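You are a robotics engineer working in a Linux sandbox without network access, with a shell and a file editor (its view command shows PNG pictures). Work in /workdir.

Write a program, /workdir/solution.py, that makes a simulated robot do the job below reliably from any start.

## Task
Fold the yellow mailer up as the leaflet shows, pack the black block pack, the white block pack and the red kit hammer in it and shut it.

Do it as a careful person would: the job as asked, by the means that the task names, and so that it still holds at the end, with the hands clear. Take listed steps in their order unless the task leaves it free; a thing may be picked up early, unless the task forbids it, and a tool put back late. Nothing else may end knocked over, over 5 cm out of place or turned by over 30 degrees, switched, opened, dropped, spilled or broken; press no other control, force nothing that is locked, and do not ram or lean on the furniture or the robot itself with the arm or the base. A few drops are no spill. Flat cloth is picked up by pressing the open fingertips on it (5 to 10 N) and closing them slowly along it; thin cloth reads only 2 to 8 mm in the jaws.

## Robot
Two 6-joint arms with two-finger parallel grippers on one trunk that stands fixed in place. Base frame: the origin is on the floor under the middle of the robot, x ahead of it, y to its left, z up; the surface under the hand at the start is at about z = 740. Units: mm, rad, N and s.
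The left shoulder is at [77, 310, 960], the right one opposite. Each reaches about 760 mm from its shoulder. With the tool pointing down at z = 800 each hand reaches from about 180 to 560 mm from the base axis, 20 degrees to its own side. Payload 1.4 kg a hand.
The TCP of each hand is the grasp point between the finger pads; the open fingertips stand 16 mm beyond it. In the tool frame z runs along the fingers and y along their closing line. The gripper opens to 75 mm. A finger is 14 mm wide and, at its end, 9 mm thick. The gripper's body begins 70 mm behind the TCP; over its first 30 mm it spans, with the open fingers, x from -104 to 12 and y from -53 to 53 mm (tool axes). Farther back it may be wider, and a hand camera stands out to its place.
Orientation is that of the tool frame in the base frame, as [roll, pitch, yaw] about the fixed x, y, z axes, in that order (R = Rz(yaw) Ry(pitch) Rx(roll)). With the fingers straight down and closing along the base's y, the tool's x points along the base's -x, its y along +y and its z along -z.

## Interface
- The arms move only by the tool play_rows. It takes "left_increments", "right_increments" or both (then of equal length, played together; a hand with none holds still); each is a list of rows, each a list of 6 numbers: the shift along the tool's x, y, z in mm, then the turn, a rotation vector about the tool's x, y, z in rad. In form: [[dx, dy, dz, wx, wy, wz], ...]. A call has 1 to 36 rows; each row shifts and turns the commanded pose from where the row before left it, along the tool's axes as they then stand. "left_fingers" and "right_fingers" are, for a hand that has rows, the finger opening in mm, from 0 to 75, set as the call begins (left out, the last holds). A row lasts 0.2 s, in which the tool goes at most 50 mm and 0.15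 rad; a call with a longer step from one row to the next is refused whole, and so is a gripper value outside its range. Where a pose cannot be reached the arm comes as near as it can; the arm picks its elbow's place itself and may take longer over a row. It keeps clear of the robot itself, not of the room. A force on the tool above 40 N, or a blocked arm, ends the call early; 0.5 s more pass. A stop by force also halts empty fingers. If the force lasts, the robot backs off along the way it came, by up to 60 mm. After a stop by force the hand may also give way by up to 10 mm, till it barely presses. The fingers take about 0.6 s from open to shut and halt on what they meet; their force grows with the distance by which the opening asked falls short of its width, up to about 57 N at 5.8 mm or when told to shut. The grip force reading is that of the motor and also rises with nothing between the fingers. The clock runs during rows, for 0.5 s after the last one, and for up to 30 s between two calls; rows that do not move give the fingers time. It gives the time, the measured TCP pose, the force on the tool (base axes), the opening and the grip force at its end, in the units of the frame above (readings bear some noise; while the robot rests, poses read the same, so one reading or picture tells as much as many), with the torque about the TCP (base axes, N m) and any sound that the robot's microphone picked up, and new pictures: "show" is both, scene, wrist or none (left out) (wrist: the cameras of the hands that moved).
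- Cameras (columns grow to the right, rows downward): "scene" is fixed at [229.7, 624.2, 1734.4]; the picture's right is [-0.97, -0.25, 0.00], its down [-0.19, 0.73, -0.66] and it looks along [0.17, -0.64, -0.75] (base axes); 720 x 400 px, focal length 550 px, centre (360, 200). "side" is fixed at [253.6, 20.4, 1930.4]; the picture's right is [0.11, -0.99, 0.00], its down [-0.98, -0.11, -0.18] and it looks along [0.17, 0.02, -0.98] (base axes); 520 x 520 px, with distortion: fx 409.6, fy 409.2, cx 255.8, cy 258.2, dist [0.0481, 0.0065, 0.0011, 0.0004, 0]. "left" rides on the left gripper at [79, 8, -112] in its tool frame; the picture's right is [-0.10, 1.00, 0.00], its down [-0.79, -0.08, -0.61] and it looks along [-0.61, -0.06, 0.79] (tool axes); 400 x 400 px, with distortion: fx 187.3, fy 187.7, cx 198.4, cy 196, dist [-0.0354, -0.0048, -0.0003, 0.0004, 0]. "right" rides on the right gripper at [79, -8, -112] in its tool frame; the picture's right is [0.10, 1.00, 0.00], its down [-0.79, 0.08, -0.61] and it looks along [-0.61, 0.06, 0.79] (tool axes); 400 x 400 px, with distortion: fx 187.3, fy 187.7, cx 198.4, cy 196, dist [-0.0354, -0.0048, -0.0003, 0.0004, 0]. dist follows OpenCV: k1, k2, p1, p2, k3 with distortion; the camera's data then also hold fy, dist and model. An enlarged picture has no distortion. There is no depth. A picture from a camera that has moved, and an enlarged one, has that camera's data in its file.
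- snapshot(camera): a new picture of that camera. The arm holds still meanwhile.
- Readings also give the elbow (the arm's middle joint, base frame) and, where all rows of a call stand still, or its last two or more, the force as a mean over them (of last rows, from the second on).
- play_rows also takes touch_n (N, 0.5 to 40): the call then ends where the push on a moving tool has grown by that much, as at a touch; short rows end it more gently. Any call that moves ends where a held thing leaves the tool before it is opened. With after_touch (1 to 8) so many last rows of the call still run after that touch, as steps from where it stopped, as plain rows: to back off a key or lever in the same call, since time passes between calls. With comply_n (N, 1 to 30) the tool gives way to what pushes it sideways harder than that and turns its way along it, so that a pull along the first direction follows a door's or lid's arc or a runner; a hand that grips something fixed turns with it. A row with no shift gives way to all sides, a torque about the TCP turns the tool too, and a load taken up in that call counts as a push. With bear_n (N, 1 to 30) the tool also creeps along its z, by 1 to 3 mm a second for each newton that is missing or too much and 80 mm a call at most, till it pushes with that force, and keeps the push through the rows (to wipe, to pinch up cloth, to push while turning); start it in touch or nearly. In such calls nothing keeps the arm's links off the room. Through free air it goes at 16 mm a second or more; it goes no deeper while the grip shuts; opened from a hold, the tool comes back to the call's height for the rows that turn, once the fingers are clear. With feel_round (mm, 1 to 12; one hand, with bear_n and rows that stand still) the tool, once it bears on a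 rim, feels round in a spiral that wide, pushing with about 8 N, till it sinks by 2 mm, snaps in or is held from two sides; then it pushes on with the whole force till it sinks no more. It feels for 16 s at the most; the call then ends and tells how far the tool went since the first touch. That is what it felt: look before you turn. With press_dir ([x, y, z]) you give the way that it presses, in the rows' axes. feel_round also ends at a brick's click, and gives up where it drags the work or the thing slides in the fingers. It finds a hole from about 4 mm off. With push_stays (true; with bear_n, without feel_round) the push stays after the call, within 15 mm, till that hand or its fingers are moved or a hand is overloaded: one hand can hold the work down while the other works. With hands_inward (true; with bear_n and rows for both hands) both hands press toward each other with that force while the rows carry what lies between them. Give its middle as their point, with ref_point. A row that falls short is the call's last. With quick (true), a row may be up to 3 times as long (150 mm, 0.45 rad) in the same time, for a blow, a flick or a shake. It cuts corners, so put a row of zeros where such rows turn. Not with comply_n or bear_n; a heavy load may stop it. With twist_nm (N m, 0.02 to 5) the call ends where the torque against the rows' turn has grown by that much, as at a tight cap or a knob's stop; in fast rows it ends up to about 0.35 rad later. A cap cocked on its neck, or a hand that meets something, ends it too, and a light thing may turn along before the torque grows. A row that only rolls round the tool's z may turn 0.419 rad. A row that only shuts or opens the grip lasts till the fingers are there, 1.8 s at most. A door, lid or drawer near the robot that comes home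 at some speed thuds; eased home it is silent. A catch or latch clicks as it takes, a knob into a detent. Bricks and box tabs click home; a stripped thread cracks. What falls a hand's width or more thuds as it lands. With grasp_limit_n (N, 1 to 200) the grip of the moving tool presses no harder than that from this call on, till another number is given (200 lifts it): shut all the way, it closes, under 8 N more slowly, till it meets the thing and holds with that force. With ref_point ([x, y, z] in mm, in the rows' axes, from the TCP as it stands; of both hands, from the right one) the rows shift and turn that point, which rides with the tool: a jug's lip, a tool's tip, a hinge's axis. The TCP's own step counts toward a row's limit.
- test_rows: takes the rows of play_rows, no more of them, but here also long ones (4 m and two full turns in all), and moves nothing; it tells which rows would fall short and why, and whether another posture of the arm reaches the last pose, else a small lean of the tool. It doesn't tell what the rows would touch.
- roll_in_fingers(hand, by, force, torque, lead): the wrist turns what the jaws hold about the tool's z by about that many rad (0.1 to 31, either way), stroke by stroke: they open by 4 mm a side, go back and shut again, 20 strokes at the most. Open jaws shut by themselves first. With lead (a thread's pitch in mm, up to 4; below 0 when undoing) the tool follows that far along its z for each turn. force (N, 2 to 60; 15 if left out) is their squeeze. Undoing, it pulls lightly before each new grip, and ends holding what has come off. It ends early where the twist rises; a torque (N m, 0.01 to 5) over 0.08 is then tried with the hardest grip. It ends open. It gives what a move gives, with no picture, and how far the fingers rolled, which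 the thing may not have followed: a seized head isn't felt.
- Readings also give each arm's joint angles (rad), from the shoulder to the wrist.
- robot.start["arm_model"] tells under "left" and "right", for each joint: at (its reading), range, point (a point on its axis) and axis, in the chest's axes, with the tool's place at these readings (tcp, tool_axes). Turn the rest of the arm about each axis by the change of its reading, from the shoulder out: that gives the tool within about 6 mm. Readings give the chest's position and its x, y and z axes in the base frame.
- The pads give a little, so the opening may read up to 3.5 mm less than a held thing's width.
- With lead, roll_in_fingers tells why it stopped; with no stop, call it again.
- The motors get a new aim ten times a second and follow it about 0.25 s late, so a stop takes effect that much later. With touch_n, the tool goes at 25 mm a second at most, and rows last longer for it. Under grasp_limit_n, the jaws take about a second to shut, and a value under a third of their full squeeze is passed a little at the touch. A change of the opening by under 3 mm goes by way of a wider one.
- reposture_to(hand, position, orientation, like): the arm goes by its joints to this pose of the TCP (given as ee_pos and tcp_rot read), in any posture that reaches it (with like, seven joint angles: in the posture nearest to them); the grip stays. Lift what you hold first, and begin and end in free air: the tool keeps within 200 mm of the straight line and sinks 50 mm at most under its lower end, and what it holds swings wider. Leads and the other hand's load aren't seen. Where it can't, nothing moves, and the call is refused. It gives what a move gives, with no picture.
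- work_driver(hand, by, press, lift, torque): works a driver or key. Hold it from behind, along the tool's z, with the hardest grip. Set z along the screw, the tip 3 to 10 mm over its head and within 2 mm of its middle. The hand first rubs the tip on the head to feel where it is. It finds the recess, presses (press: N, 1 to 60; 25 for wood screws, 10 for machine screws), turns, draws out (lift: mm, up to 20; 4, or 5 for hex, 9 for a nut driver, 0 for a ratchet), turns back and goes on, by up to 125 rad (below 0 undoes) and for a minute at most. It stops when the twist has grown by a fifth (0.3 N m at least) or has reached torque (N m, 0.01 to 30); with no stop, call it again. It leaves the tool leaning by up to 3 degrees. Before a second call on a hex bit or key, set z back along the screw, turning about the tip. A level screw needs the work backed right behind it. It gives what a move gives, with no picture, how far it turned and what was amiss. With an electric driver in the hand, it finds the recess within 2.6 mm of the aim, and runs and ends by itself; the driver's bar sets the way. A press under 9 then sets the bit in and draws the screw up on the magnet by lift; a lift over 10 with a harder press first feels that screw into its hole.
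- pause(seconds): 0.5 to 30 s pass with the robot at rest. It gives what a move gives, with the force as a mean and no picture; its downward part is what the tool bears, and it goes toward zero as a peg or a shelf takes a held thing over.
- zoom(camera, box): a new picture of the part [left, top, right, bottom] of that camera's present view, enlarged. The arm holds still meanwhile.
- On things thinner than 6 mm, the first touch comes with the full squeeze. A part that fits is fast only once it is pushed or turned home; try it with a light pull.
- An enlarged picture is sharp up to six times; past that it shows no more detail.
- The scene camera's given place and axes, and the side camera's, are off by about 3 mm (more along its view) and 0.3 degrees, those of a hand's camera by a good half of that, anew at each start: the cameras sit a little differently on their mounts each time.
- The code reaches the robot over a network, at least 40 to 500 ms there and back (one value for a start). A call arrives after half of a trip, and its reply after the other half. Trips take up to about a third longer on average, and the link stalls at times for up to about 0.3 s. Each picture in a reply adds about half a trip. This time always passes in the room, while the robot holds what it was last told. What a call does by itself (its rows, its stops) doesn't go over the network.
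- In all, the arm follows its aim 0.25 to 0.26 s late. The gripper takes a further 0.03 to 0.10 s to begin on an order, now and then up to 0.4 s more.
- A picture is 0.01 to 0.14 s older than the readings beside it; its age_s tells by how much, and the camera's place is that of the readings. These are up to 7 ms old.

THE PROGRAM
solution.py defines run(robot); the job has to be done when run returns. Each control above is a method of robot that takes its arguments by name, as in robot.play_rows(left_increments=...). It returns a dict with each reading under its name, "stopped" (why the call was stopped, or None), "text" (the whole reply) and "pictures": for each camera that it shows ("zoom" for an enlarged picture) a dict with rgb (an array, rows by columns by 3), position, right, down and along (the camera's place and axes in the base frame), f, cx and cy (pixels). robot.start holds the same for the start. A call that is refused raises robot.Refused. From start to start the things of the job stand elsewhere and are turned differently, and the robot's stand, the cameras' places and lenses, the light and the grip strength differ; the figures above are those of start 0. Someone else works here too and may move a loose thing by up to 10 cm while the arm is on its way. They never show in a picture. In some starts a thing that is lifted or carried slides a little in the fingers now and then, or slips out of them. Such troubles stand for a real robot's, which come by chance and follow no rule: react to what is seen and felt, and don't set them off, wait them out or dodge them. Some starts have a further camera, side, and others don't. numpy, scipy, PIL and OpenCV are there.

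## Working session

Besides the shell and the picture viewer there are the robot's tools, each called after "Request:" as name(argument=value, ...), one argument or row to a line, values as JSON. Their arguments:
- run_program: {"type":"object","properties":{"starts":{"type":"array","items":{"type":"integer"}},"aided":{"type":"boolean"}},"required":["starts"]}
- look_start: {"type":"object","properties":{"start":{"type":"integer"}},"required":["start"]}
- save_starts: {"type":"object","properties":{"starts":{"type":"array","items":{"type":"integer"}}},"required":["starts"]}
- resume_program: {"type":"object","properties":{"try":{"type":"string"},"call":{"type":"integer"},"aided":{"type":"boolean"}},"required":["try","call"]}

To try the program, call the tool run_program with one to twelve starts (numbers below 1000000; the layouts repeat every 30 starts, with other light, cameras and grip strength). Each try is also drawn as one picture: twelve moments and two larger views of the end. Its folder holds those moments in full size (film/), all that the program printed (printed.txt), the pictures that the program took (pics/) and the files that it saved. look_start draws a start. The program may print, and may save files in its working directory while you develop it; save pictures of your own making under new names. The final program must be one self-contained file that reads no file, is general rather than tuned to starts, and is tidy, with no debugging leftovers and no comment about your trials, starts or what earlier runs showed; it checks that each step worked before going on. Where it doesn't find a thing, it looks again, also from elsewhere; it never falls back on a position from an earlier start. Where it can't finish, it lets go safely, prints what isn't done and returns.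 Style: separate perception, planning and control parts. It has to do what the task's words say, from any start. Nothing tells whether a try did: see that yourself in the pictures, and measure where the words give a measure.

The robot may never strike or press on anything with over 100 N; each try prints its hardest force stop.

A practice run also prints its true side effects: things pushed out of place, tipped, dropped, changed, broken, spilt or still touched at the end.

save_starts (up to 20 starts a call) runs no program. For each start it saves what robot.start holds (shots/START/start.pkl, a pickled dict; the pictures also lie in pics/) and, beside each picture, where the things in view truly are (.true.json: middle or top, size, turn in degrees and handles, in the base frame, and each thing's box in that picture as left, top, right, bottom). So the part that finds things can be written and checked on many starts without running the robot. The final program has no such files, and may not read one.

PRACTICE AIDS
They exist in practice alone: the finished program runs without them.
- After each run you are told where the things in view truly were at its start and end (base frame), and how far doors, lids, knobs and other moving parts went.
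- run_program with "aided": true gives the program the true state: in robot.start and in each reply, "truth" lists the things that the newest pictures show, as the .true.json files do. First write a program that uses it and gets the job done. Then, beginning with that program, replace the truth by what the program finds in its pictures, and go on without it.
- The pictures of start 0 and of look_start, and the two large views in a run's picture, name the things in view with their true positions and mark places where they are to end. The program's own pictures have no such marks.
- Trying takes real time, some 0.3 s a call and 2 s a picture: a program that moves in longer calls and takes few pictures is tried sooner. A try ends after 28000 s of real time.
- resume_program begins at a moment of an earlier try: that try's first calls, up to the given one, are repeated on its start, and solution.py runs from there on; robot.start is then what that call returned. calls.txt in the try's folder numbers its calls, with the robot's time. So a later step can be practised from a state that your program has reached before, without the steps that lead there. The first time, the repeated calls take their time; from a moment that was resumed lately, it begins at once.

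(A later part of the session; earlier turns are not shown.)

Request:
run_program(
  starts=[60,68,74,79,65,90,98,104],
  aided=true,
)

```text
start 60: the program ran to its end; ended at 701 s after 291 calls; force stops 2, the hardest at 40 N; side effects: none; picture: runs/096_start60/film.png
truly, at the start (base frame, mm): yellow mailer middle [383.0, -214.0, 741.0], turned -98.0 degrees; black block pack middle [414.0, 159.0, 756.0], turned -121.0 degrees; yellow mailer inside top [386.0, -214.0, 743.0], turned -98.0 degrees; white block pack middle [490.0, 122.0, 756.0], turned -118.0 degrees; red kit hammer middle [605.0, 66.0, 756.0], turned -26.0 degrees; black two-by-six brick middle [374.0, 441.0, 746.0], turned -91.0 degrees; black two-by-six brick middle [324.0, 438.0, 746.0], turned 92.0 degrees; yellow two-by-two brick middle [423.0, 453.0, 746.0], turned 95.0 degrees; white base plate middle [379.0, 580.0, 742.0], turned -88.0 degrees; black two-by-four brick middle [425.0, 395.0, 746.0], turned 86.0 degrees; black two-by-four brick middle [374.0, 364.0, 746.0], turned 88.0 degrees; black two-by-four brick middle [323.0, 362.0, 746.0], turned -90.0 degrees; yellow mailer front wall middle [282.0, -199.0, 741.0], turned to 0.0 degrees (shut 90.0, open 0.0); black two-by-four brick middle [420.0, 329.0, 746.0], turned -88.0 degrees; yellow mailer left front ear middle [302.0, -66.0, 741.0], turned to -0.0 degrees (shut 90.0, open 0.0); yellow mailer left outer wall middle [403.0, -71.0, 741.0], turned to 0.0 degrees (shut 90.0, open 0.0)
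truly, at the end (base frame, mm): yellow mailer middle [418.0, -254.0, 742.0], turned -61.0 degrees; black block pack middle [414.0, 160.0, 756.0], turned -120.0 degrees; yellow mailer inside top [421.0, -252.0, 743.0], turned -61.0 degrees; white block pack middle [491.0, 123.0, 756.0], turned -117.0 degrees; red kit hammer middle [606.0, 68.0, 756.0], turned -26.0 degrees; black two-by-four brick middle [323.0, 362.0, 746.0], turned -90.0 degrees; black two-by-four brick middle [374.0, 364.0, 746.0], turned 88.0 degrees; yellow mailer right front ear middle [406.0, -416.0, 767.0], turned to 0.4 degrees (shut 90.0, open 0.0); black two-by-four brick middle [420.0, 329.0, 746.0], turned -88.0 degrees; black two-by-four brick middle [425.0, 395.0, 746.0], turned 86.0 degrees; yellow mailer front wall middle [339.0, -299.0, 767.0], turned to 47.0 degrees (shut 90.0, open 0.0); yellow mailer right wall top middle [508.0, -413.0, 742.0], turned to -0.0 degrees (shut 90.0, open 0.0); yellow mailer right outer wall middle [489.0, -379.0, 742.0], turned to 0.5 degrees (shut 90.0, open 0.0); yellow mailer right inner wall middle [527.0, -447.0, 742.0], turned to -0.0 degrees (shut 90.0, open 0.0); folded yellow t-shirt middle [420.0, -755.0, 771.0], turned -89.0 degrees; folded yellow t-shirt middle [430.0, -750.0, 750.0], turned -91.0 degrees
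truly, parts that move: yellow mailer front wall turns from 90 (shut) to 0 (open) degrees: 0 at the start, 0 to 63.2 on the way, 47 at the end; yellow mailer left front ear turns from 90 (shut) to 0 (open) degrees: -0 at the start, -0 to 0.6 on the way, 0.5 at the end; yellow mailer left outer wall turns from 90 (shut) to 0 (open) degrees: 0 at the start, 0 to 0.6 on the way, 0 at the end; yellow mailer back wall turns from 90 (shut) to 0 (open) degrees: -0 at the start, -0.1 to 87.2 on the way, 29.5 at the end; yellow mailer right inner wall turns from 90 (shut) to 0 (open) degrees: 0 at the start, 0 to 0 on the way, -0 at the end; yellow mailer right wall top turns from 90 (shut) to 0 (open) degrees: 0 at the start, 0 to 0 on the way, -0 at the end; yellow mailer right outer wall turns from 90 (shut) to 0 (open) degrees: 0 at the start, 0 to 0.7 on the way, 0.5 at the end; yellow mailer right front ear turns from 90 (shut) to 0 (open) degrees: -0 at the start, -0 to 0.5 on the way, 0.4 at the end
Trouble: stopped in row 3 (right hand): the force on the tool passed its limit at 40 N (the readings are from after the stop); the commanded pose is now the measured one
Trouble: stopped in row 2 (right hand): the force on the tool passed its limit at 40 N (the readings are from after the stop); the commanded pose is now the measured one

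start 68: the program ran to its end; ended at 679 s after 263 calls; force stops 0; side effects: none; picture: runs/096_start68/film.png
truly, at the start (base frame, mm): yellow mailer middle [317.0, -217.0, 741.0], turned -80.0 degrees; black block pack middle [452.0, 41.0, 756.0], turned -14.0 degrees; yellow mailer inside top [321.0, -216.0, 743.0], turned -80.0 degrees; white block pack middle [465.0, 124.0, 756.0], turned -11.0 degrees; red kit hammer middle [485.0, 251.0, 756.0], turned 81.0 degrees; yellow mailer back wall middle [418.0, -199.0, 741.0], turned to -0.0 degrees (shut 90.0, open 0.0); yellow mailer left back ear middle [393.0, -66.0, 741.0], turned to 0.0 degrees (shut 90.0, open 0.0); yellow mailer lid middle [517.0, -182.0, 741.0], turned to 0.0 degrees (shut 90.0, open 0.0); yellow mailer left inner wall middle [279.0, 1.0, 741.0], turned to 0.0 degrees (shut 90.0, open 0.0); yellow mailer left outer wall middle [292.0, -75.0, 741.0], turned to 0.0 degrees (shut 90.0, open 0.0); yellow mailer right back ear middle [440.0, -332.0, 741.0], turned to 0.0 degrees (shut 90.0, open 0.0); yellow mailer left wall top middle [285.0, -37.0, 741.0], turned to 0.0 degrees (shut 90.0, open 0.0); yellow mailer front wall middle [217.0, -234.0, 741.0], turned to 0.0 degrees (shut 90.0, open 0.0); yellow mailer left lid wing middle [496.0, -60.0, 741.0], turned to 0.0 degrees (shut 90.0, open 0.0); yellow mailer right outer wall middle [342.0, -359.0, 741.0], turned to 0.0 degrees (shut 90.0, open 0.0); yellow mailer right lid wing middle [539.0, -303.0, 741.0], turned to 0.0 degrees (shut 90.0, open 0.0)
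truly, at the end (base frame, mm): yellow mailer middle [434.0, -199.0, 742.0], turned -58.0 degrees; black block pack middle [452.0, 41.0, 756.0], turned -14.0 degrees; yellow mailer inside top [437.0, -197.0, 743.0], turned -58.0 degrees; white block pack middle [465.0, 125.0, 756.0], turned -11.0 degrees; red kit hammer middle [485.0, 251.0, 756.0], turned 81.0 degrees; black two-by-four brick middle [326.0, 395.0, 746.0], turned 86.0 degrees; black two-by-six brick middle [274.0, 441.0, 746.0], turned -91.0 degrees; yellow two-by-two brick middle [323.0, 453.0, 746.0], turned 95.0 degrees; yellow mailer right front ear middle [421.0, -367.0, 743.0], turned to 0.3 degrees (shut 90.0, open 0.0); white base plate middle [280.0, 579.0, 742.0], turned -88.0 degrees; folded yellow t-shirt middle [320.0, -755.0, 771.0], turned -89.0 degrees; yellow mailer front wall middle [348.0, -254.0, 743.0], turned to 2.5 degrees (shut 90.0, open 0.0); order board middle [471.0, 164.0, 744.0], turned -9.0 degrees; folded yellow t-shirt middle [330.0, -751.0, 750.0], turned -91.0 degrees; yellow mailer right wall top middle [532.0, -354.0, 742.0], turned to -0.0 degrees (shut 90.0, open 0.0); yellow mailer right inner wall middle [552.0, -386.0, 742.0], turned to 0.0 degrees (shut 90.0, open 0.0)
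truly, parts that move: yellow mailer back wall turns from 90 (shut) to 0 (open) degrees: -0 at the start, -0.3 to 87.5 on the way, 30.9 at the end; yellow mailer left back ear turns from 90 (shut) to 0 (open) degrees: 0 at the start, 0 to 75.6 on the way, 37.2 at the end; yellow mailer lid turns from 90 (shut) to 0 (open) degrees: 0 at the start, -1.1 to 0.3 on the way, -0.7 at the end; yellow mailer left inner wall turns from 90 (shut) to 0 (open) degrees: 0 at the start, 0 to 0 on the way, -0 at the end; yellow mailer left outer wall turns from 90 (shut) to 0 (open) degrees: 0 at the start, 0 to 0.8 on the way, -0 at the end; yellow mailer right back ear turns from 90 (shut) to 0 (open) degrees: 0 at the start, 0 to 0.2 on the way, 0.1 at the end; yellow mailer left wall top turns from 90 (shut) to 0 (open) degrees: 0 at the start, 0 to 0 on the way, 0 at the end; yellow mailer front wall turns from 90 (shut) to 0 (open) degrees: 0 at the start, 0 to 3.7 on the way, 2.5 at the end

start 74: the program ran to its end; ended at 480 s after 212 calls; force stops 0; side effects: none; picture: runs/096_start74/film.png
truly, at the start (base frame, mm): yellow mailer middle [405.0, -179.0, 741.0], turned -104.0 degrees; black block pack middle [580.0, 197.0, 756.0], turned 95.0 degrees; yellow mailer inside top [409.0, -180.0, 743.0], turned -104.0 degrees; white block pack middle [496.0, 182.0, 756.0], turned 98.0 degrees; red kit hammer middle [370.0, 160.0, 756.0], turned -170.0 degrees; yellow mailer front wall middle [307.0, -154.0, 741.0], turned to 0.0 degrees (shut 90.0, open 0.0); yellow mailer left front ear middle [341.0, -24.0, 741.0], turned to -0.0 degrees (shut 90.0, open 0.0); black two-by-six brick middle [324.0, 488.0, 746.0], turned 92.0 degrees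; black two-by-four brick middle [324.0, 412.0, 746.0], turned -90.0 degrees; yellow mailer left outer wall middle [441.0, -40.0, 741.0], turned to 0.0 degrees (shut 90.0, open 0.0); yellow mailer right front ear middle [274.0, -285.0, 741.0], turned to -0.0 degrees (shut 90.0, open 0.0); black two-by-six brick middle [374.0, 491.0, 746.0], turned -91.0 degrees; black two-by-four brick middle [374.0, 414.0, 746.0], turned 88.0 degrees; yellow mailer left wall top middle [451.0, -2.0, 741.0], turned to 0.0 degrees (shut 90.0, open 0.0); black two-by-four brick middle [426.0, 445.0, 746.0], turned 86.0 degrees; yellow mailer right outer wall middle [370.0, -319.0, 741.0], turned to 0.0 degrees (shut 90.0, open 0.0)
truly, at the end (base frame, mm): yellow mailer middle [295.0, -350.0, 742.0], turned -105.0 degrees; black block pack middle [580.0, 197.0, 756.0], turned 95.0 degrees; yellow mailer inside top [299.0, -351.0, 743.0], turned -105.0 degrees; white block pack middle [496.0, 182.0, 756.0], turned 98.0 degrees; red kit hammer middle [370.0, 160.0, 756.0], turned -170.0 degrees; black two-by-four brick middle [324.0, 412.0, 746.0], turned -90.0 degrees; yellow mailer right back ear middle [356.0, -507.0, 742.0], turned to 0.1 degrees (shut 90.0, open 0.0); black two-by-four brick middle [374.0, 414.0, 746.0], turned 88.0 degrees; black two-by-four brick middle [420.0, 379.0, 746.0], turned -88.0 degrees; yellow mailer right outer wall middle [257.0, -489.0, 741.0], turned to 0.0 degrees (shut 90.0, open 0.0); yellow mailer right wall top middle [247.0, -527.0, 741.0], turned to 0.0 degrees (shut 90.0, open 0.0); black two-by-six brick middle [324.0, 488.0, 746.0], turned 92.0 degrees; black two-by-four brick middle [426.0, 445.0, 746.0], turned 86.0 degrees; yellow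 mailer right lid wing middle [458.0, -523.0, 742.0], turned to 0.0 degrees (shut 90.0, open 0.0); black two-by-six brick middle [374.0, 491.0, 746.0], turned -91.0 degrees; yellow mailer right inner wall middle [237.0, -563.0, 742.0], turned to -0.0 degrees (shut 90.0, open 0.0)
truly, parts that move: yellow mailer front wall turns from 90 (shut) to 0 (open) degrees: 0 at the start, 0 to 0.1 on the way, 0 at the end; yellow mailer left front ear turns from 90 (shut) to 0 (open) degrees: -0 at the start, -0 to -0 on the way, 0 at the end; yellow mailer left outer wall turns from 90 (shut) to 0 (open) degrees: 0 at the start, 0 to 0.1 on the way, 0 at the end; yellow mailer right front ear turns from 90 (shut) to 0 (open) degrees: -0 at the start, -0 to -0 on the way, -0 at the end; yellow mailer left wall top turns from 90 (shut) to 0 (open) degrees: 0 at the start, 0 to 0 on the way, -0 at the end; yellow mailer right outer wall turns from 90 (shut) to 0 (open) degrees: 0 at the start, 0 to 0 on the way, 0 at the end; yellow mailer right inner wall turns from 90 (shut) to 0 (open) degrees: 0 at the start, 0 to 0 on the way, -0 at the end; yellow mailer right wall top turns from 90 (shut) to 0 (open) degrees: 0 at the start, 0 to 0 on the way, 0 at the end

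start 79: the program ran to its end; ended at 439 s after 203 calls; force stops 0; side effects: none; picture: runs/096_start79/film.png
truly, at the start (base frame, mm): yellow mailer middle [343.0, -207.0, 741.0], turned -74.0 degrees; black block pack middle [531.0, 364.0, 756.0], turned 160.0 degrees; yellow mailer inside top [346.0, -205.0, 743.0], turned -74.0 degrees; white block pack middle [509.0, 282.0, 756.0], turned 163.0 degrees; red kit hammer middle [476.0, 158.0, 756.0], turned -105.0 degrees; yellow mailer left outer wall middle [303.0, -68.0, 741.0], turned to 0.0 degrees (shut 90.0, open 0.0); yellow mailer left wall top middle [292.0, -31.0, 741.0], turned to 0.0 degrees (shut 90.0, open 0.0); yellow mailer left front ear middle [208.0, -105.0, 741.0], turned to -0.0 degrees (shut 90.0, open 0.0); yellow mailer left inner wall middle [281.0, 6.0, 741.0], turned to 0.0 degrees (shut 90.0, open 0.0); order board middle [498.0, 243.0, 744.0], turned 165.0 degrees; yellow mailer left back ear middle [402.0, -49.0, 741.0], turned to 0.0 degrees (shut 90.0, open 0.0); yellow mailer front wall middle [245.0, -235.0, 741.0], turned to 0.0 degrees (shut 90.0, open 0.0); yellow mailer back wall middle [441.0, -178.0, 741.0], turned to -0.0 degrees (shut 90.0, open 0.0); black two-by-four brick middle [320.0, 429.0, 746.0], turned -88.0 degrees; yellow mailer left lid wing middle [503.0, -31.0, 741.0], turned to 0.0 degrees (shut 90.0, open 0.0); black two-by-four brick middle [274.0, 464.0, 746.0], turned 88.0 degrees
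truly, at the end (base frame, mm): yellow mailer middle [340.0, -307.0, 741.0], turned -80.0 degrees; black block pack middle [531.0, 364.0, 756.0], turned 160.0 degrees; yellow mailer inside top [344.0, -306.0, 743.0], turned -80.0 degrees; white block pack middle [509.0, 282.0, 756.0], turned 163.0 degrees; red kit hammer middle [476.0, 158.0, 756.0], turned -105.0 degrees; yellow mailer right wall top middle [373.0, -487.0, 742.0], turned to -0.0 degrees (shut 90.0, open 0.0); yellow mailer right inner wall middle [380.0, -524.0, 742.0], turned to -0.0 degrees (shut 90.0, open 0.0); yellow mailer right outer wall middle [366.0, -449.0, 742.0], turned to 0.0 degrees (shut 90.0, open 0.0); black two-by-four brick middle [320.0, 429.0, 746.0], turned -88.0 degrees; yellow mailer right front ear middle [266.0, -458.0, 742.0], turned to 0.0 degrees (shut 90.0, open 0.0); folded yellow t-shirt middle [318.0, -665.0, 771.0], turned -89.0 degrees; black two-by-four brick middle [274.0, 464.0, 746.0], turned 88.0 degrees; black two-by-four brick middle [325.0, 495.0, 746.0], turned 86.0 degrees; folded yellow t-shirt middle [328.0, -661.0, 750.0], turned -91.0 degrees; black two-by-four brick middle [223.0, 462.0, 746.0], turned -90.0 degrees; yellow mailer right back ear middle [464.0, -422.0, 742.0], turned to 0.1 degrees (shut 90.0, open 0.0)
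truly, parts that move: yellow mailer left outer wall turns from 90 (shut) to 0 (open) degrees: 0 at the start, 0 to 0.1 on the way, 0 at the end; yellow mailer left wall top turns from 90 (shut) to 0 (open) degrees: 0 at the start, 0 to 0 on the way, 0 at the end; yellow mailer left front ear turns from 90 (shut) to 0 (open) degrees: -0 at the start, -0 to 0.2 on the way, 0.2 at the end; yellow mailer left inner wall turns from 90 (shut) to 0 (open) degrees: 0 at the start, 0 to 0 on the way, 0 at the end; yellow mailer left back ear turns from 90 (shut) to 0 (open) degrees: 0 at the start, 0 to 0.4 on the way, 0 at the end; yellow mailer front wall turns from 90 (shut) to 0 (open) degrees: 0 at the start, 0 to 0 on the way, 0 at the end; yellow mailer back wall turns from 90 (shut) to 0 (open) degrees: -0 at the start, -0 to -0 on the way, -0 at the end; yellow mailer left lid wing turns from 90 (shut) to 0 (open) degrees: 0 at the start, 0 to 0.4 on the way, 0.4 at the end

start 65: the program ran to its end; ended at 230 s after 109 calls; force stops 0; side effects: none; picture: runs/096_start65/film.png
truly, at the start (base frame, mm): yellow mailer middle [451.0, -257.0, 741.0], turned -115.0 degrees; black block pack middle [628.0, 91.0, 756.0], turned 88.0 degrees; yellow mailer inside top [455.0, -258.0, 743.0], turned -115.0 degrees; white block pack middle [543.0, 87.0, 756.0], turned 91.0 degrees; red kit hammer middle [415.0, 81.0, 756.0], turned -177.0 degrees; black two-by-six brick middle [324.0, 388.0, 746.0], turned 92.0 degrees; black two-by-six brick middle [374.0, 391.0, 746.0], turned -91.0 degrees; black two-by-four brick middle [324.0, 312.0, 746.0], turned -90.0 degrees; black two-by-four brick middle [374.0, 314.0, 746.0], turned 88.0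 degrees; yellow two-by-two brick middle [423.0, 403.0, 746.0], turned 95.0 degrees; white base plate middle [380.0, 529.0, 742.0], turned -88.0 degrees; black two-by-four brick middle [426.0, 345.0, 746.0], turned 86.0 degrees; yellow mailer front wall middle [359.0, -214.0, 741.0], turned to 0.0 degrees (shut 90.0, open 0.0); yellow mailer right front ear middle [303.0, -337.0, 741.0], turned to -0.0 degrees (shut 90.0, open 0.0); black two-by-four brick middle [420.0, 279.0, 746.0], turned -88.0 degrees; yellow mailer right outer wall middle [391.0, -387.0, 741.0], turned to 0.0 degrees (shut 90.0, open 0.0)
truly, at the end (base frame, mm): yellow mailer middle [451.0, -257.0, 742.0], turned -115.0 degrees; black block pack middle [381.0, -174.0, 751.0], turned 162.0 degrees; yellow mailer inside top [455.0, -258.0, 743.0], turned -115.0 degrees; white block pack middle [402.0, -103.0, 751.0], turned 161.0 degrees; red kit hammer middle [415.0, 81.0, 756.0], turned -177.0 degrees; black two-by-six brick middle [324.0, 388.0, 746.0], turned 92.0 degrees; black two-by-six brick middle [374.0, 391.0, 746.0], turned -91.0 degrees; black two-by-four brick middle [324.0, 312.0, 746.0], turned -90.0 degrees; black two-by-four brick middle [374.0, 314.0, 746.0], turned 88.0 degrees; yellow mailer right inner wall middle [359.0, -457.0, 742.0], turned to -0.0 degrees (shut 90.0, open 0.0); black two-by-four brick middle [426.0, 345.0, 746.0], turned 86.0 degrees; yellow two-by-two brick middle [423.0, 403.0, 746.0], turned 95.0 degrees; yellow mailer right wall top middle [375.0, -423.0, 742.0], turned to -0.0 degrees (shut 90.0, open 0.0); black two-by-four brick middle [420.0, 279.0, 746.0], turned -88.0 degrees; yellow mailer right outer wall middle [391.0, -387.0, 742.0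], turned to -0.0 degrees (shut 90.0, open 0.0); yellow mailer right front ear middle [303.0, -337.0, 742.0], turned to 0.0 degrees (shut 90.0, open 0.0)
truly, parts that move: yellow mailer front wall turns from 90 (shut) to 0 (open) degrees: 0 at the start, 0 to 0 on the way, 0 at the end; yellow mailer right front ear turns from 90 (shut) to 0 (open) degrees: -0 at the start, -0 to -0 on the way, 0 at the end; yellow mailer right outer wall turns from 90 (shut) to 0 (open) degrees: 0 at the start, 0 to 0 on the way, -0 at the end; yellow mailer left front ear turns from 90 (shut) to 0 (open) degrees: -0 at the start, -0 to -0 on the way, -0 at the end; yellow mailer right inner wall turns from 90 (shut) to 0 (open) degrees: 0 at the start, 0 to 0 on the way, -0 at the end; yellow mailer right wall top turns from 90 (shut) to 0 (open) degrees: 0 at the start, 0 to 0 on the way, -0 at the end; yellow mailer right back ear turns from 90 (shut) to 0 (open) degrees: 0 at the start, 0 to 0 on the way, 0 at the end; yellow mailer right lid wing turns from 90 (shut) to 0 (open) degrees: 0 at the start, 0 to 0 on the way, 0 at the end

start 90: the program ran to its end; ended at 689 s after 269 calls; force stops 1, the hardest at 40 N; side effects: none; picture: runs/096_start90/film.png
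truly, at the start (base frame, mm): yellow mailer middle [382.0, -214.0, 741.0], turned -98.0 degrees; black block pack middle [414.0, 159.0, 756.0], turned -121.0 degrees; yellow mailer inside top [386.0, -214.0, 743.0], turned -98.0 degrees; white block pack middle [490.0, 122.0, 756.0], turned -118.0 degrees; red kit hammer middle [605.0, 65.0, 756.0], turned -26.0 degrees; yellow mailer front wall middle [282.0, -200.0, 741.0], turned to 0.0 degrees (shut 90.0, open 0.0); yellow mailer left front ear middle [302.0, -66.0, 741.0], turned to -0.0 degrees (shut 90.0, open 0.0); yellow mailer left outer wall middle [403.0, -71.0, 741.0], turned to 0.0 degrees (shut 90.0, open 0.0); yellow mailer back wall middle [484.0, -228.0, 741.0], turned to -0.0 degrees (shut 90.0, open 0.0); yellow mailer right front ear middle [264.0, -333.0, 741.0], turned to -0.0 degrees (shut 90.0, open 0.0); yellow mailer right outer wall middle [362.0, -356.0, 741.0], turned to 0.0 degrees (shut 90.0, open 0.0); yellow mailer left wall top middle [408.0, -33.0, 741.0], turned to 0.0 degrees (shut 90.0, open 0.0); yellow mailer left back ear middle [501.0, -94.0, 741.0], turned to 0.0 degrees (shut 90.0, open 0.0); yellow mailer right wall top middle [357.0, -395.0, 741.0], turned to 0.0 degrees (shut 90.0, open 0.0); yellow mailer right back ear middle [463.0, -362.0, 741.0], turned to 0.0 degrees (shut 90.0, open 0.0); yellow mailer left inner wall middle [414.0, 5.0, 741.0], turned to 0.0 degrees (shut 90.0, open 0.0)
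truly, at the end (base frame, mm): yellow mailer middle [416.0, -256.0, 742.0], turned -63.0 degrees; black block pack middle [414.0, 159.0, 756.0], turned -121.0 degrees; yellow mailer inside top [420.0, -254.0, 743.0], turned -63.0 degrees; white block pack middle [490.0, 122.0, 756.0], turned -118.0 degrees; red kit hammer middle [605.0, 65.0, 756.0], turned -26.0 degrees; black two-by-four brick middle [324.0, 362.0, 746.0], turned -90.0 degrees; black two-by-four brick middle [374.0, 364.0, 746.0], turned 88.0 degrees; black two-by-six brick middle [324.0, 438.0, 746.0], turned 92.0 degrees; black two-by-six brick middle [374.0, 441.0, 746.0], turned -91.0 degrees; black two-by-four brick middle [420.0, 329.0, 746.0], turned -88.0 degrees; yellow mailer right front ear middle [387.0, -422.0, 742.0], turned to 0.4 degrees (shut 90.0, open 0.0); black two-by-four brick middle [426.0, 395.0, 746.0], turned 86.0 degrees; yellow two-by-two brick middle [423.0, 453.0, 746.0], turned 95.0 degrees; yellow mailer right wall top middle [499.0, -419.0, 742.0], turned to -0.0 degrees (shut 90.0, open 0.0); yellow mailer right outer wall middle [481.0, -385.0, 742.0], turned to 0.0 degrees (shut 90.0, open 0.0); yellow mailer front wall middle [325.0, -302.0, 742.0], turned to 0.0 degrees (shut 90.0, open 0.0)
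truly, parts that move: yellow mailer front wall turns from 90 (shut) to 0 (open) degrees: 0 at the start, 0 to 0.1 on the way, 0 at the end; yellow mailer left front ear turns from 90 (shut) to 0 (open) degrees: -0 at the start, -0 to 0.3 on the way, 0.3 at the end; yellow mailer left outer wall turns from 90 (shut) to 0 (open) degrees: 0 at the start, 0 to 0.2 on the way, 0 at the end; yellow mailer back wall turns from 90 (shut) to 0 (open) degrees: -0 at the start, -0.3 to -0 on the way, -0 at the end; yellow mailer right front ear turns from 90 (shut) to 0 (open) degrees: -0 at the start, -0 to 0.4 on the way, 0.4 at the end; yellow mailer right outer wall turns from 90 (shut) to 0 (open) degrees: 0 at the start, 0 to 0.1 on the way, 0 at the end; yellow mailer left wall top turns from 90 (shut) to 0 (open) degrees: 0 at the start, -0.1 to 0 on the way, -0 at the end; yellow mailer left back ear turns from 90 (shut) to 0 (open) degrees: 0 at the start, 0 to 67 on the way, 45.9 at the end
Trouble: stopped in row 5 (right hand): the force on the tool passed its limit at 40 N (the readings are from after the stop); the commanded pose is now the measured one

start 98: the program ran to its end; ended at 740 s after 304 calls; force stops 3, the hardest at 40 N; side effects: none; picture: runs/096_start98/film.png
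truly, at the start (base frame, mm): yellow mailer middle [317.0, -217.0, 741.0], turned -80.0 degrees; black block pack middle [452.0, 41.0, 756.0], turned -14.0 degrees; yellow mailer inside top [321.0, -216.0, 743.0], turned -80.0 degrees; white block pack middle [465.0, 125.0, 756.0], turned -10.0 degrees; red kit hammer middle [485.0, 251.0, 756.0], turned 81.0 degrees; black two-by-six brick middle [274.0, 441.0, 746.0], turned -91.0 degrees; yellow two-by-two brick middle [323.0, 453.0, 746.0], turned 95.0 degrees; black two-by-six brick middle [224.0, 438.0, 746.0], turned 92.0 degrees; black two-by-four brick middle [325.0, 395.0, 746.0], turned 86.0 degrees; black two-by-four brick middle [274.0, 364.0, 746.0], turned 88.0 degrees; black two-by-four brick middle [223.0, 362.0, 746.0], turned -90.0 degrees; white base plate middle [279.0, 580.0, 742.0], turned -88.0 degrees; black two-by-four brick middle [320.0, 329.0, 746.0], turned -88.0 degrees; yellow mailer left outer wall middle [292.0, -75.0, 741.0], turned to 0.0 degrees (shut 90.0, open 0.0); yellow mailer left wall top middle [286.0, -37.0, 741.0], turned to 0.0 degrees (shut 90.0, open 0.0); yellow mailer left back ear middle [393.0, -66.0, 741.0], turned to 0.0 degrees (shut 90.0, open 0.0)
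truly, at the end (base frame, mm): yellow mailer middle [421.0, -210.0, 742.0], turned -61.0 degrees; black block pack middle [452.0, 41.0, 756.0], turned -14.0 degrees; yellow mailer inside top [425.0, -208.0, 743.0], turned -61.0 degrees; white block pack middle [465.0, 125.0, 756.0], turned -10.0 degrees; red kit hammer middle [485.0, 252.0, 756.0], turned 81.0 degrees; black two-by-four brick middle [320.0, 329.0, 746.0], turned -88.0 degrees; black two-by-four brick middle [325.0, 395.0, 746.0], turned 86.0 degrees; black two-by-four brick middle [274.0, 364.0, 746.0], turned 88.0 degrees; black two-by-four brick middle [223.0, 362.0, 746.0], turned -90.0 degrees; yellow mailer right front ear middle [400.0, -377.0, 742.0], turned to 0.5 degrees (shut 90.0, open 0.0); yellow mailer right inner wall middle [530.0, -402.0, 742.0], turned to 0.0 degrees (shut 90.0, open 0.0); yellow mailer right wall top middle [511.0, -369.0, 742.0], turned to 0.0 degrees (shut 90.0, open 0.0); white base plate middle [279.0, 580.0, 742.0], turned -88.0 degrees; yellow mailer right outer wall middle [492.0, -335.0, 742.0], turned to 0.0 degrees (shut 90.0, open 0.0); folded yellow t-shirt middle [320.0, -755.0, 771.0], turned -89.0 degrees; yellow mailer front wall middle [333.0, -260.0, 742.0], turned to 0.0 degrees (shut 90.0, open 0.0)
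truly, parts that move: yellow mailer left outer wall turns from 90 (shut) to 0 (open) degrees: 0 at the start, 0 to 0.5 on the way, 0 at the end; yellow mailer left wall top turns from 90 (shut) to 0 (open) degrees: 0 at the start, 0 to 0 on the way, -0 at the end; yellow mailer left back ear turns from 90 (shut) to 0 (open) degrees: 0 at the start, 0 to 67.4 on the way, 40.5 at the end; yellow mailer back wall turns from 90 (shut) to 0 (open) degrees: -0 at the start, -0.1 to 88.1 on the way, 31.7 at the end; yellow mailer right back ear turns from 90 (shut) to 0 (open) degrees: 0 at the start, 0 to 0.1 on the way, 0.1 at the end; yellow mailer right outer wall turns from 90 (shut) to 0 (open) degrees: 0 at the start, 0 to 0.3 on the way, 0 at the end; yellow mailer right inner wall turns from 90 (shut) to 0 (open) degrees: 0 at the start, 0 to 0 on the way, 0 at the end; yellow mailer right wall top turns from 90 (shut) to 0 (open) degrees: 0 at the start, 0 to 0 on the way, 0 at the end
Trouble: stopped in row 4 (right hand): the force on the tool passed its limit at 40 N (the readings are from after the stop); the commanded pose is now the measured one
Trouble: stopped in row 5 (right hand): the force on the tool passed its limit at 40 N (the readings are from after the stop); the commanded pose is now the measured one
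Trouble: stopped in row 2 (right hand): the force on the tool passed its limit at 40 N (the readings are from after the stop); the commanded pose is now the measured one

start 104: the program ran to its end; ended at 406 s after 161 calls; force stops 0; side effects: none; picture: runs/096_start104/film.png
truly, at the start (base frame, mm): yellow mailer middle [405.0, -179.0, 741.0], turned -104.0 degrees; black block pack middle [580.0, 197.0, 756.0], turned 95.0 degrees; yellow mailer inside top [409.0, -180.0, 743.0], turned -104.0 degrees; white block pack middle [496.0, 182.0, 756.0], turned 98.0 degrees; red kit hammer middle [370.0, 160.0, 756.0], turned -170.0 degrees; yellow mailer front wall middle [307.0, -154.0, 741.0], turned to 0.0 degrees (shut 90.0, open 0.0); black two-by-six brick middle [324.0, 488.0, 746.0], turned 92.0 degrees; black two-by-four brick middle [324.0, 412.0, 746.0], turned -90.0 degrees; black two-by-six brick middle [374.0, 491.0, 746.0], turned -91.0 degrees; yellow mailer left front ear middle [341.0, -24.0, 741.0], turned to -0.0 degrees (shut 90.0, open 0.0); black two-by-four brick middle [374.0, 414.0, 746.0], turned 88.0 degrees; yellow mailer right front ear middle [274.0, -285.0, 741.0], turned to -0.0 degrees (shut 90.0, open 0.0); yellow mailer back wall middle [504.0, -205.0, 741.0], turned to -0.0 degrees (shut 90.0, open 0.0); yellow mailer left outer wall middle [441.0, -40.0, 741.0], turned to 0.0 degrees (shut 90.0, open 0.0); yellow mailer right outer wall middle [370.0, -319.0, 741.0], turned to 0.0 degrees (shut 90.0, open 0.0); black two-by-four brick middle [426.0, 445.0, 746.0], turned 86.0 degrees
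truly, at the end (base frame, mm): yellow mailer middle [420.0, -255.0, 742.0], turned -61.0 degrees; black block pack middle [580.0, 197.0, 756.0], turned 95.0 degrees; yellow mailer inside top [424.0, -253.0, 743.0], turned -61.0 degrees; white block pack middle [496.0, 182.0, 756.0], turned 98.0 degrees; red kit hammer middle [370.0, 160.0, 756.0], turned -170.0 degrees; yellow mailer right front ear middle [408.0, -417.0, 766.0], turned to 0.5 degrees (shut 90.0, open 0.0); black two-by-four brick middle [324.0, 412.0, 746.0], turned -90.0 degrees; black two-by-four brick middle [374.0, 414.0, 746.0], turned 88.0 degrees; black two-by-four brick middle [420.0, 379.0, 746.0], turned -88.0 degrees; black two-by-four brick middle [426.0, 445.0, 746.0], turned 86.0 degrees; black two-by-six brick middle [324.0, 488.0, 746.0], turned 92.0 degrees; black two-by-six brick middle [374.0, 491.0, 746.0], turned -91.0 degrees; yellow mailer front wall middle [341.0, -300.0, 767.0], turned to 46.5 degrees (shut 90.0, open 0.0); yellow mailer right wall top middle [510.0, -415.0, 742.0], turned to 0.0 degrees (shut 90.0, open 0.0); folded yellow t-shirt middle [420.0, -705.0, 771.0], turned -89.0 degrees; yellow mailer right outer wall middle [491.0, -381.0, 742.0], turned to 0.4 degrees (shut 90.0, open 0.0)
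truly, parts that move: yellow mailer front wall turns from 90 (shut) to 0 (open) degrees: 0 at the start, 0 to 61.8 on the way, 46.5 at the end; yellow mailer left front ear turns from 90 (shut) to 0 (open) degrees: -0 at the start, -0 to 0.9 on the way, 0.8 at the end; yellow mailer right front ear turns from 90 (shut) to 0 (open) degrees: -0 at the start, -0 to 0.5 on the way, 0.5 at the end; yellow mailer back wall turns from 90 (shut) to 0 (open) degrees: -0 at the start, -0.2 to 86.9 on the way, 30.8 at the end; yellow mailer left outer wall turns from 90 (shut) to 0 (open) degrees: 0 at the start, 0 to 0.8 on the way, 0.1 at the end; yellow mailer right outer wall turns from 90 (shut) to 0 (open) degrees: 0 at the start, 0 to 0.5 on the way, 0.4 at the end; yellow mailer right inner wall turns from 90 (shut) to 0 (open) degrees: 0 at the start, 0 to 0 on the way, 0 at the end; yellow mailer right wall top turns from 90 (shut) to 0 (open) degrees: 0 at the start, 0 to 0 on the way, 0 at the end
```

```bash
cd /workdir/runs; for d in 096_start74 096_start90; do echo "# $d"; sed -n '/^== 1 /,$p' $d/log.txt | grep -E ' (press|close|span|spread) r |TROUBLE|look|^== 2' | sed -E 's/ +/ /g; s/\[ /[/g' | cut -c1-100 | head -34; done
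```

```text
# 096_start74
 67 press r [2 0 2] err [2 0 -1] 0deg w 0.0 
73 t155 look r (359,-225,-12.2) 0.93 d(-1,-1,0.7)
 76 press r [100 141 0] err [-1 -1 -1] 0deg w 65.0 
 77 close r [102 141 0] err [0 2 -1] 0deg w 52.6 
 78 spread r [101 138 0] err [0 -1 -2] 1deg w 61.5 M(1,-3,-0.7)
 79 close r [101 138 0] err [0 -1 -1] 1deg w 50.4 
 80 spread r [101 138 0] err [0 -1 -1] 1deg w 61.3 
 81 close r [102 138 0] err [0 -1 -1] 1deg w 47.5 
 82 spread r [101 133 1] err [0 -5 -1] 1deg w 61.6 M(0,-9,-0.7)
 83 close r [102 137 0] err [0 -2 -1] 1deg w 45.1 
 84 span r [101 111 11] err [-1 -8 -26] 5deg w 7.3 
90 t195 look r (354,-237,-12.8) 0.89 d(-0,1,0.1)
 93 press r [102 140 0] err [0 -1 -1] 0deg w 64.3 
 94 close r [103 142 1] err [2 3 0] 1deg w 49.2 
 95 spread r [103 138 0] err [1 -1 -1] 1deg w 61.3 M(-1,-6,-0.1)
 96 close r [102 139 0] err [1 0 -2] 1deg w 45.3 
 97 spread r [102 137 -1] err [0 -1 -2] 1deg w 61.4 M(-1,-10,-1.1)
 98 close r [104 136 0] err [3 -3 -1] 1deg w 41.6 
 99 spread r [103 136 0] err [1 -3 -2] 1deg w 62.0 M(-1,-14,-1.1)
 100 close r [103 134 0] err [1 -5 -2] 1deg w 37.9 M(-2,-12,-1.1)
 101 span r [99 109 7] err [-3 -10 -29] 6deg w 0.0 M(-5,-14,-1.1)
107 t233 look r (345,-257,-13.1) 0.89 d(0,-0,0.7)
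 110 press r [103 140 1] err [1 -1 0] 0deg w 65.2 
 111 close r [103 139 0] err [1 0 -1] 1deg w 52.2 
 112 spread r [102 137 0] err [0 -2 -1] 1deg w 61.0 M(-1,-4,-0.7)
 113 close r [103 137 1] err [1 -2 -1] 1deg w 49.9 
 114 spread r [102 136 0] err [1 -3 -1] 1deg w 61.9 M(-2,-8,-0.7)
 115 close r [103 136 1] err [2 -2 -1] 1deg w 44.9 
 116 spread r [102 138 0] err [0 -1 -1] 1deg w 61.7 
 117 close r [103 135 0] err [1 -4 -1] 1deg w 42.0 
 118 span r [98 110 7] err [-4 -10 -29] 6deg w 0.1 M(-6,-11,-0.7)
124 t274 look r (336,-275,-13.4) 0.92 d(0,-1,0.4)
 127 press r [102 141 1] err [1 0 0] 0deg w 64.3 
 128 close r [103 141 1] err [2 2 0] 1deg w 51.5 
# 096_start90
 65 press r [-1 0 1] err [-1 0 -2] 0deg w 0.0 
71 t137 look r (339,-250,-5.7) 0.93 d(-0,-1,0.7)
 74 press r [101 141 1] err [0 -1 0] 1deg w 64.2 
 75 close r [101 139 0] err [0 0 -1] 1deg w 53.5 
 76 spread r [101 137 0] err [-1 -2 -1] 1deg w 61.4 M(-0,-4,-0.7)
 77 close r [101 138 0] err [0 -1 -1] 1deg w 50.6 
 78 spread r [100 137 0] err [-1 -2 -1] 1deg w 61.7 M(-1,-7,-0.7)
 79 close r [102 138 1] err [0 -1 0] 1deg w 46.0 
 80 spread r [101 135 0] err [-1 -4 -1] 1deg w 62.2 M(-1,-11,-0.7)
 81 close r [103 137 4] err [0 0 1] 0deg w 48.2 M(-1,-7,-0.7)
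81 TROUBLE stopped in row 5 (right hand): the force on the tool passed its limit at 40 N (the readin
95 t183 look r (337,-260,-6.6) 0.93 d(1,0,-0.2)
 98 press r [101 141 1] err [0 0 -1] 0deg w 63.8 
 99 close r [101 139 0] err [0 0 -1] 0deg w 55.4 
 100 span r [102 119 32] err [1 -1 -4] 2deg w 47.8 lbe=61
106 t209 look r (334,-264,-6.5) 0.92 d(-1,-0,-0.1) lbe=27[27]
 110 close r [95 144 21] err [0 -1 8] 0deg w 15.1 lbe=34
121 t259 look l (407,-261,26.9) 0.91 d(-2,1,0.3) lbe=48[48]
== 2 folding up the front wall call 121 t259 cpu37
 125 press r [-109 -58 0] err [-3 2 -2] 0deg w 74.6 
 126 close r [-106 -57 0] err [-2 3 -1] 1deg w 60.1 
 127 spread r [-106 -56 0] err [-2 4 -1] 1deg w 70.6 
 128 close r [-105 -57 0] err [-1 3 -1] 1deg w 57.5 
 129 spread r [-104 -56 0] err [0 4 -1] 1deg w 71.5 M(8,-0,0.7)
 130 close r [-105 -57 0] err [-1 3 -1] 1deg w 54.0 M(4,-1,-0.3)
 131 spread r [-105 -56 0] err [-1 4 -1] 1deg w 71.3 M(10,-0,0.7)
 132 close r [-103 -57 0] err [1 3 -1] 1deg w 52.0 M(7,0,-0.3)
 134 span r [-85 -58 7] err [7 2 -27] 4deg w 0.0 M(2,-1,-0.3)
140 t315 look r (412,-260,27.0) 0.89 d(1,-0,0.4)
 143 press r [-110 -53 0] err [-3 2 -2] 0deg w 74.6 
 144 close r [-107 -52 0] err [-3 3 -2] 1deg w 63.6 M(-2,0,-0.4)
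 145 spread r [-106 -51 0] err [-1 4 -1] 1deg w 71.8 
 146 close r [-106 -52 0] err [-2 3 -1] 1deg w 61.4 
 147 spread r [-105 -51 0] err [-1 4 -1] 1deg w 71.2 M(3,1,-0.4)
```

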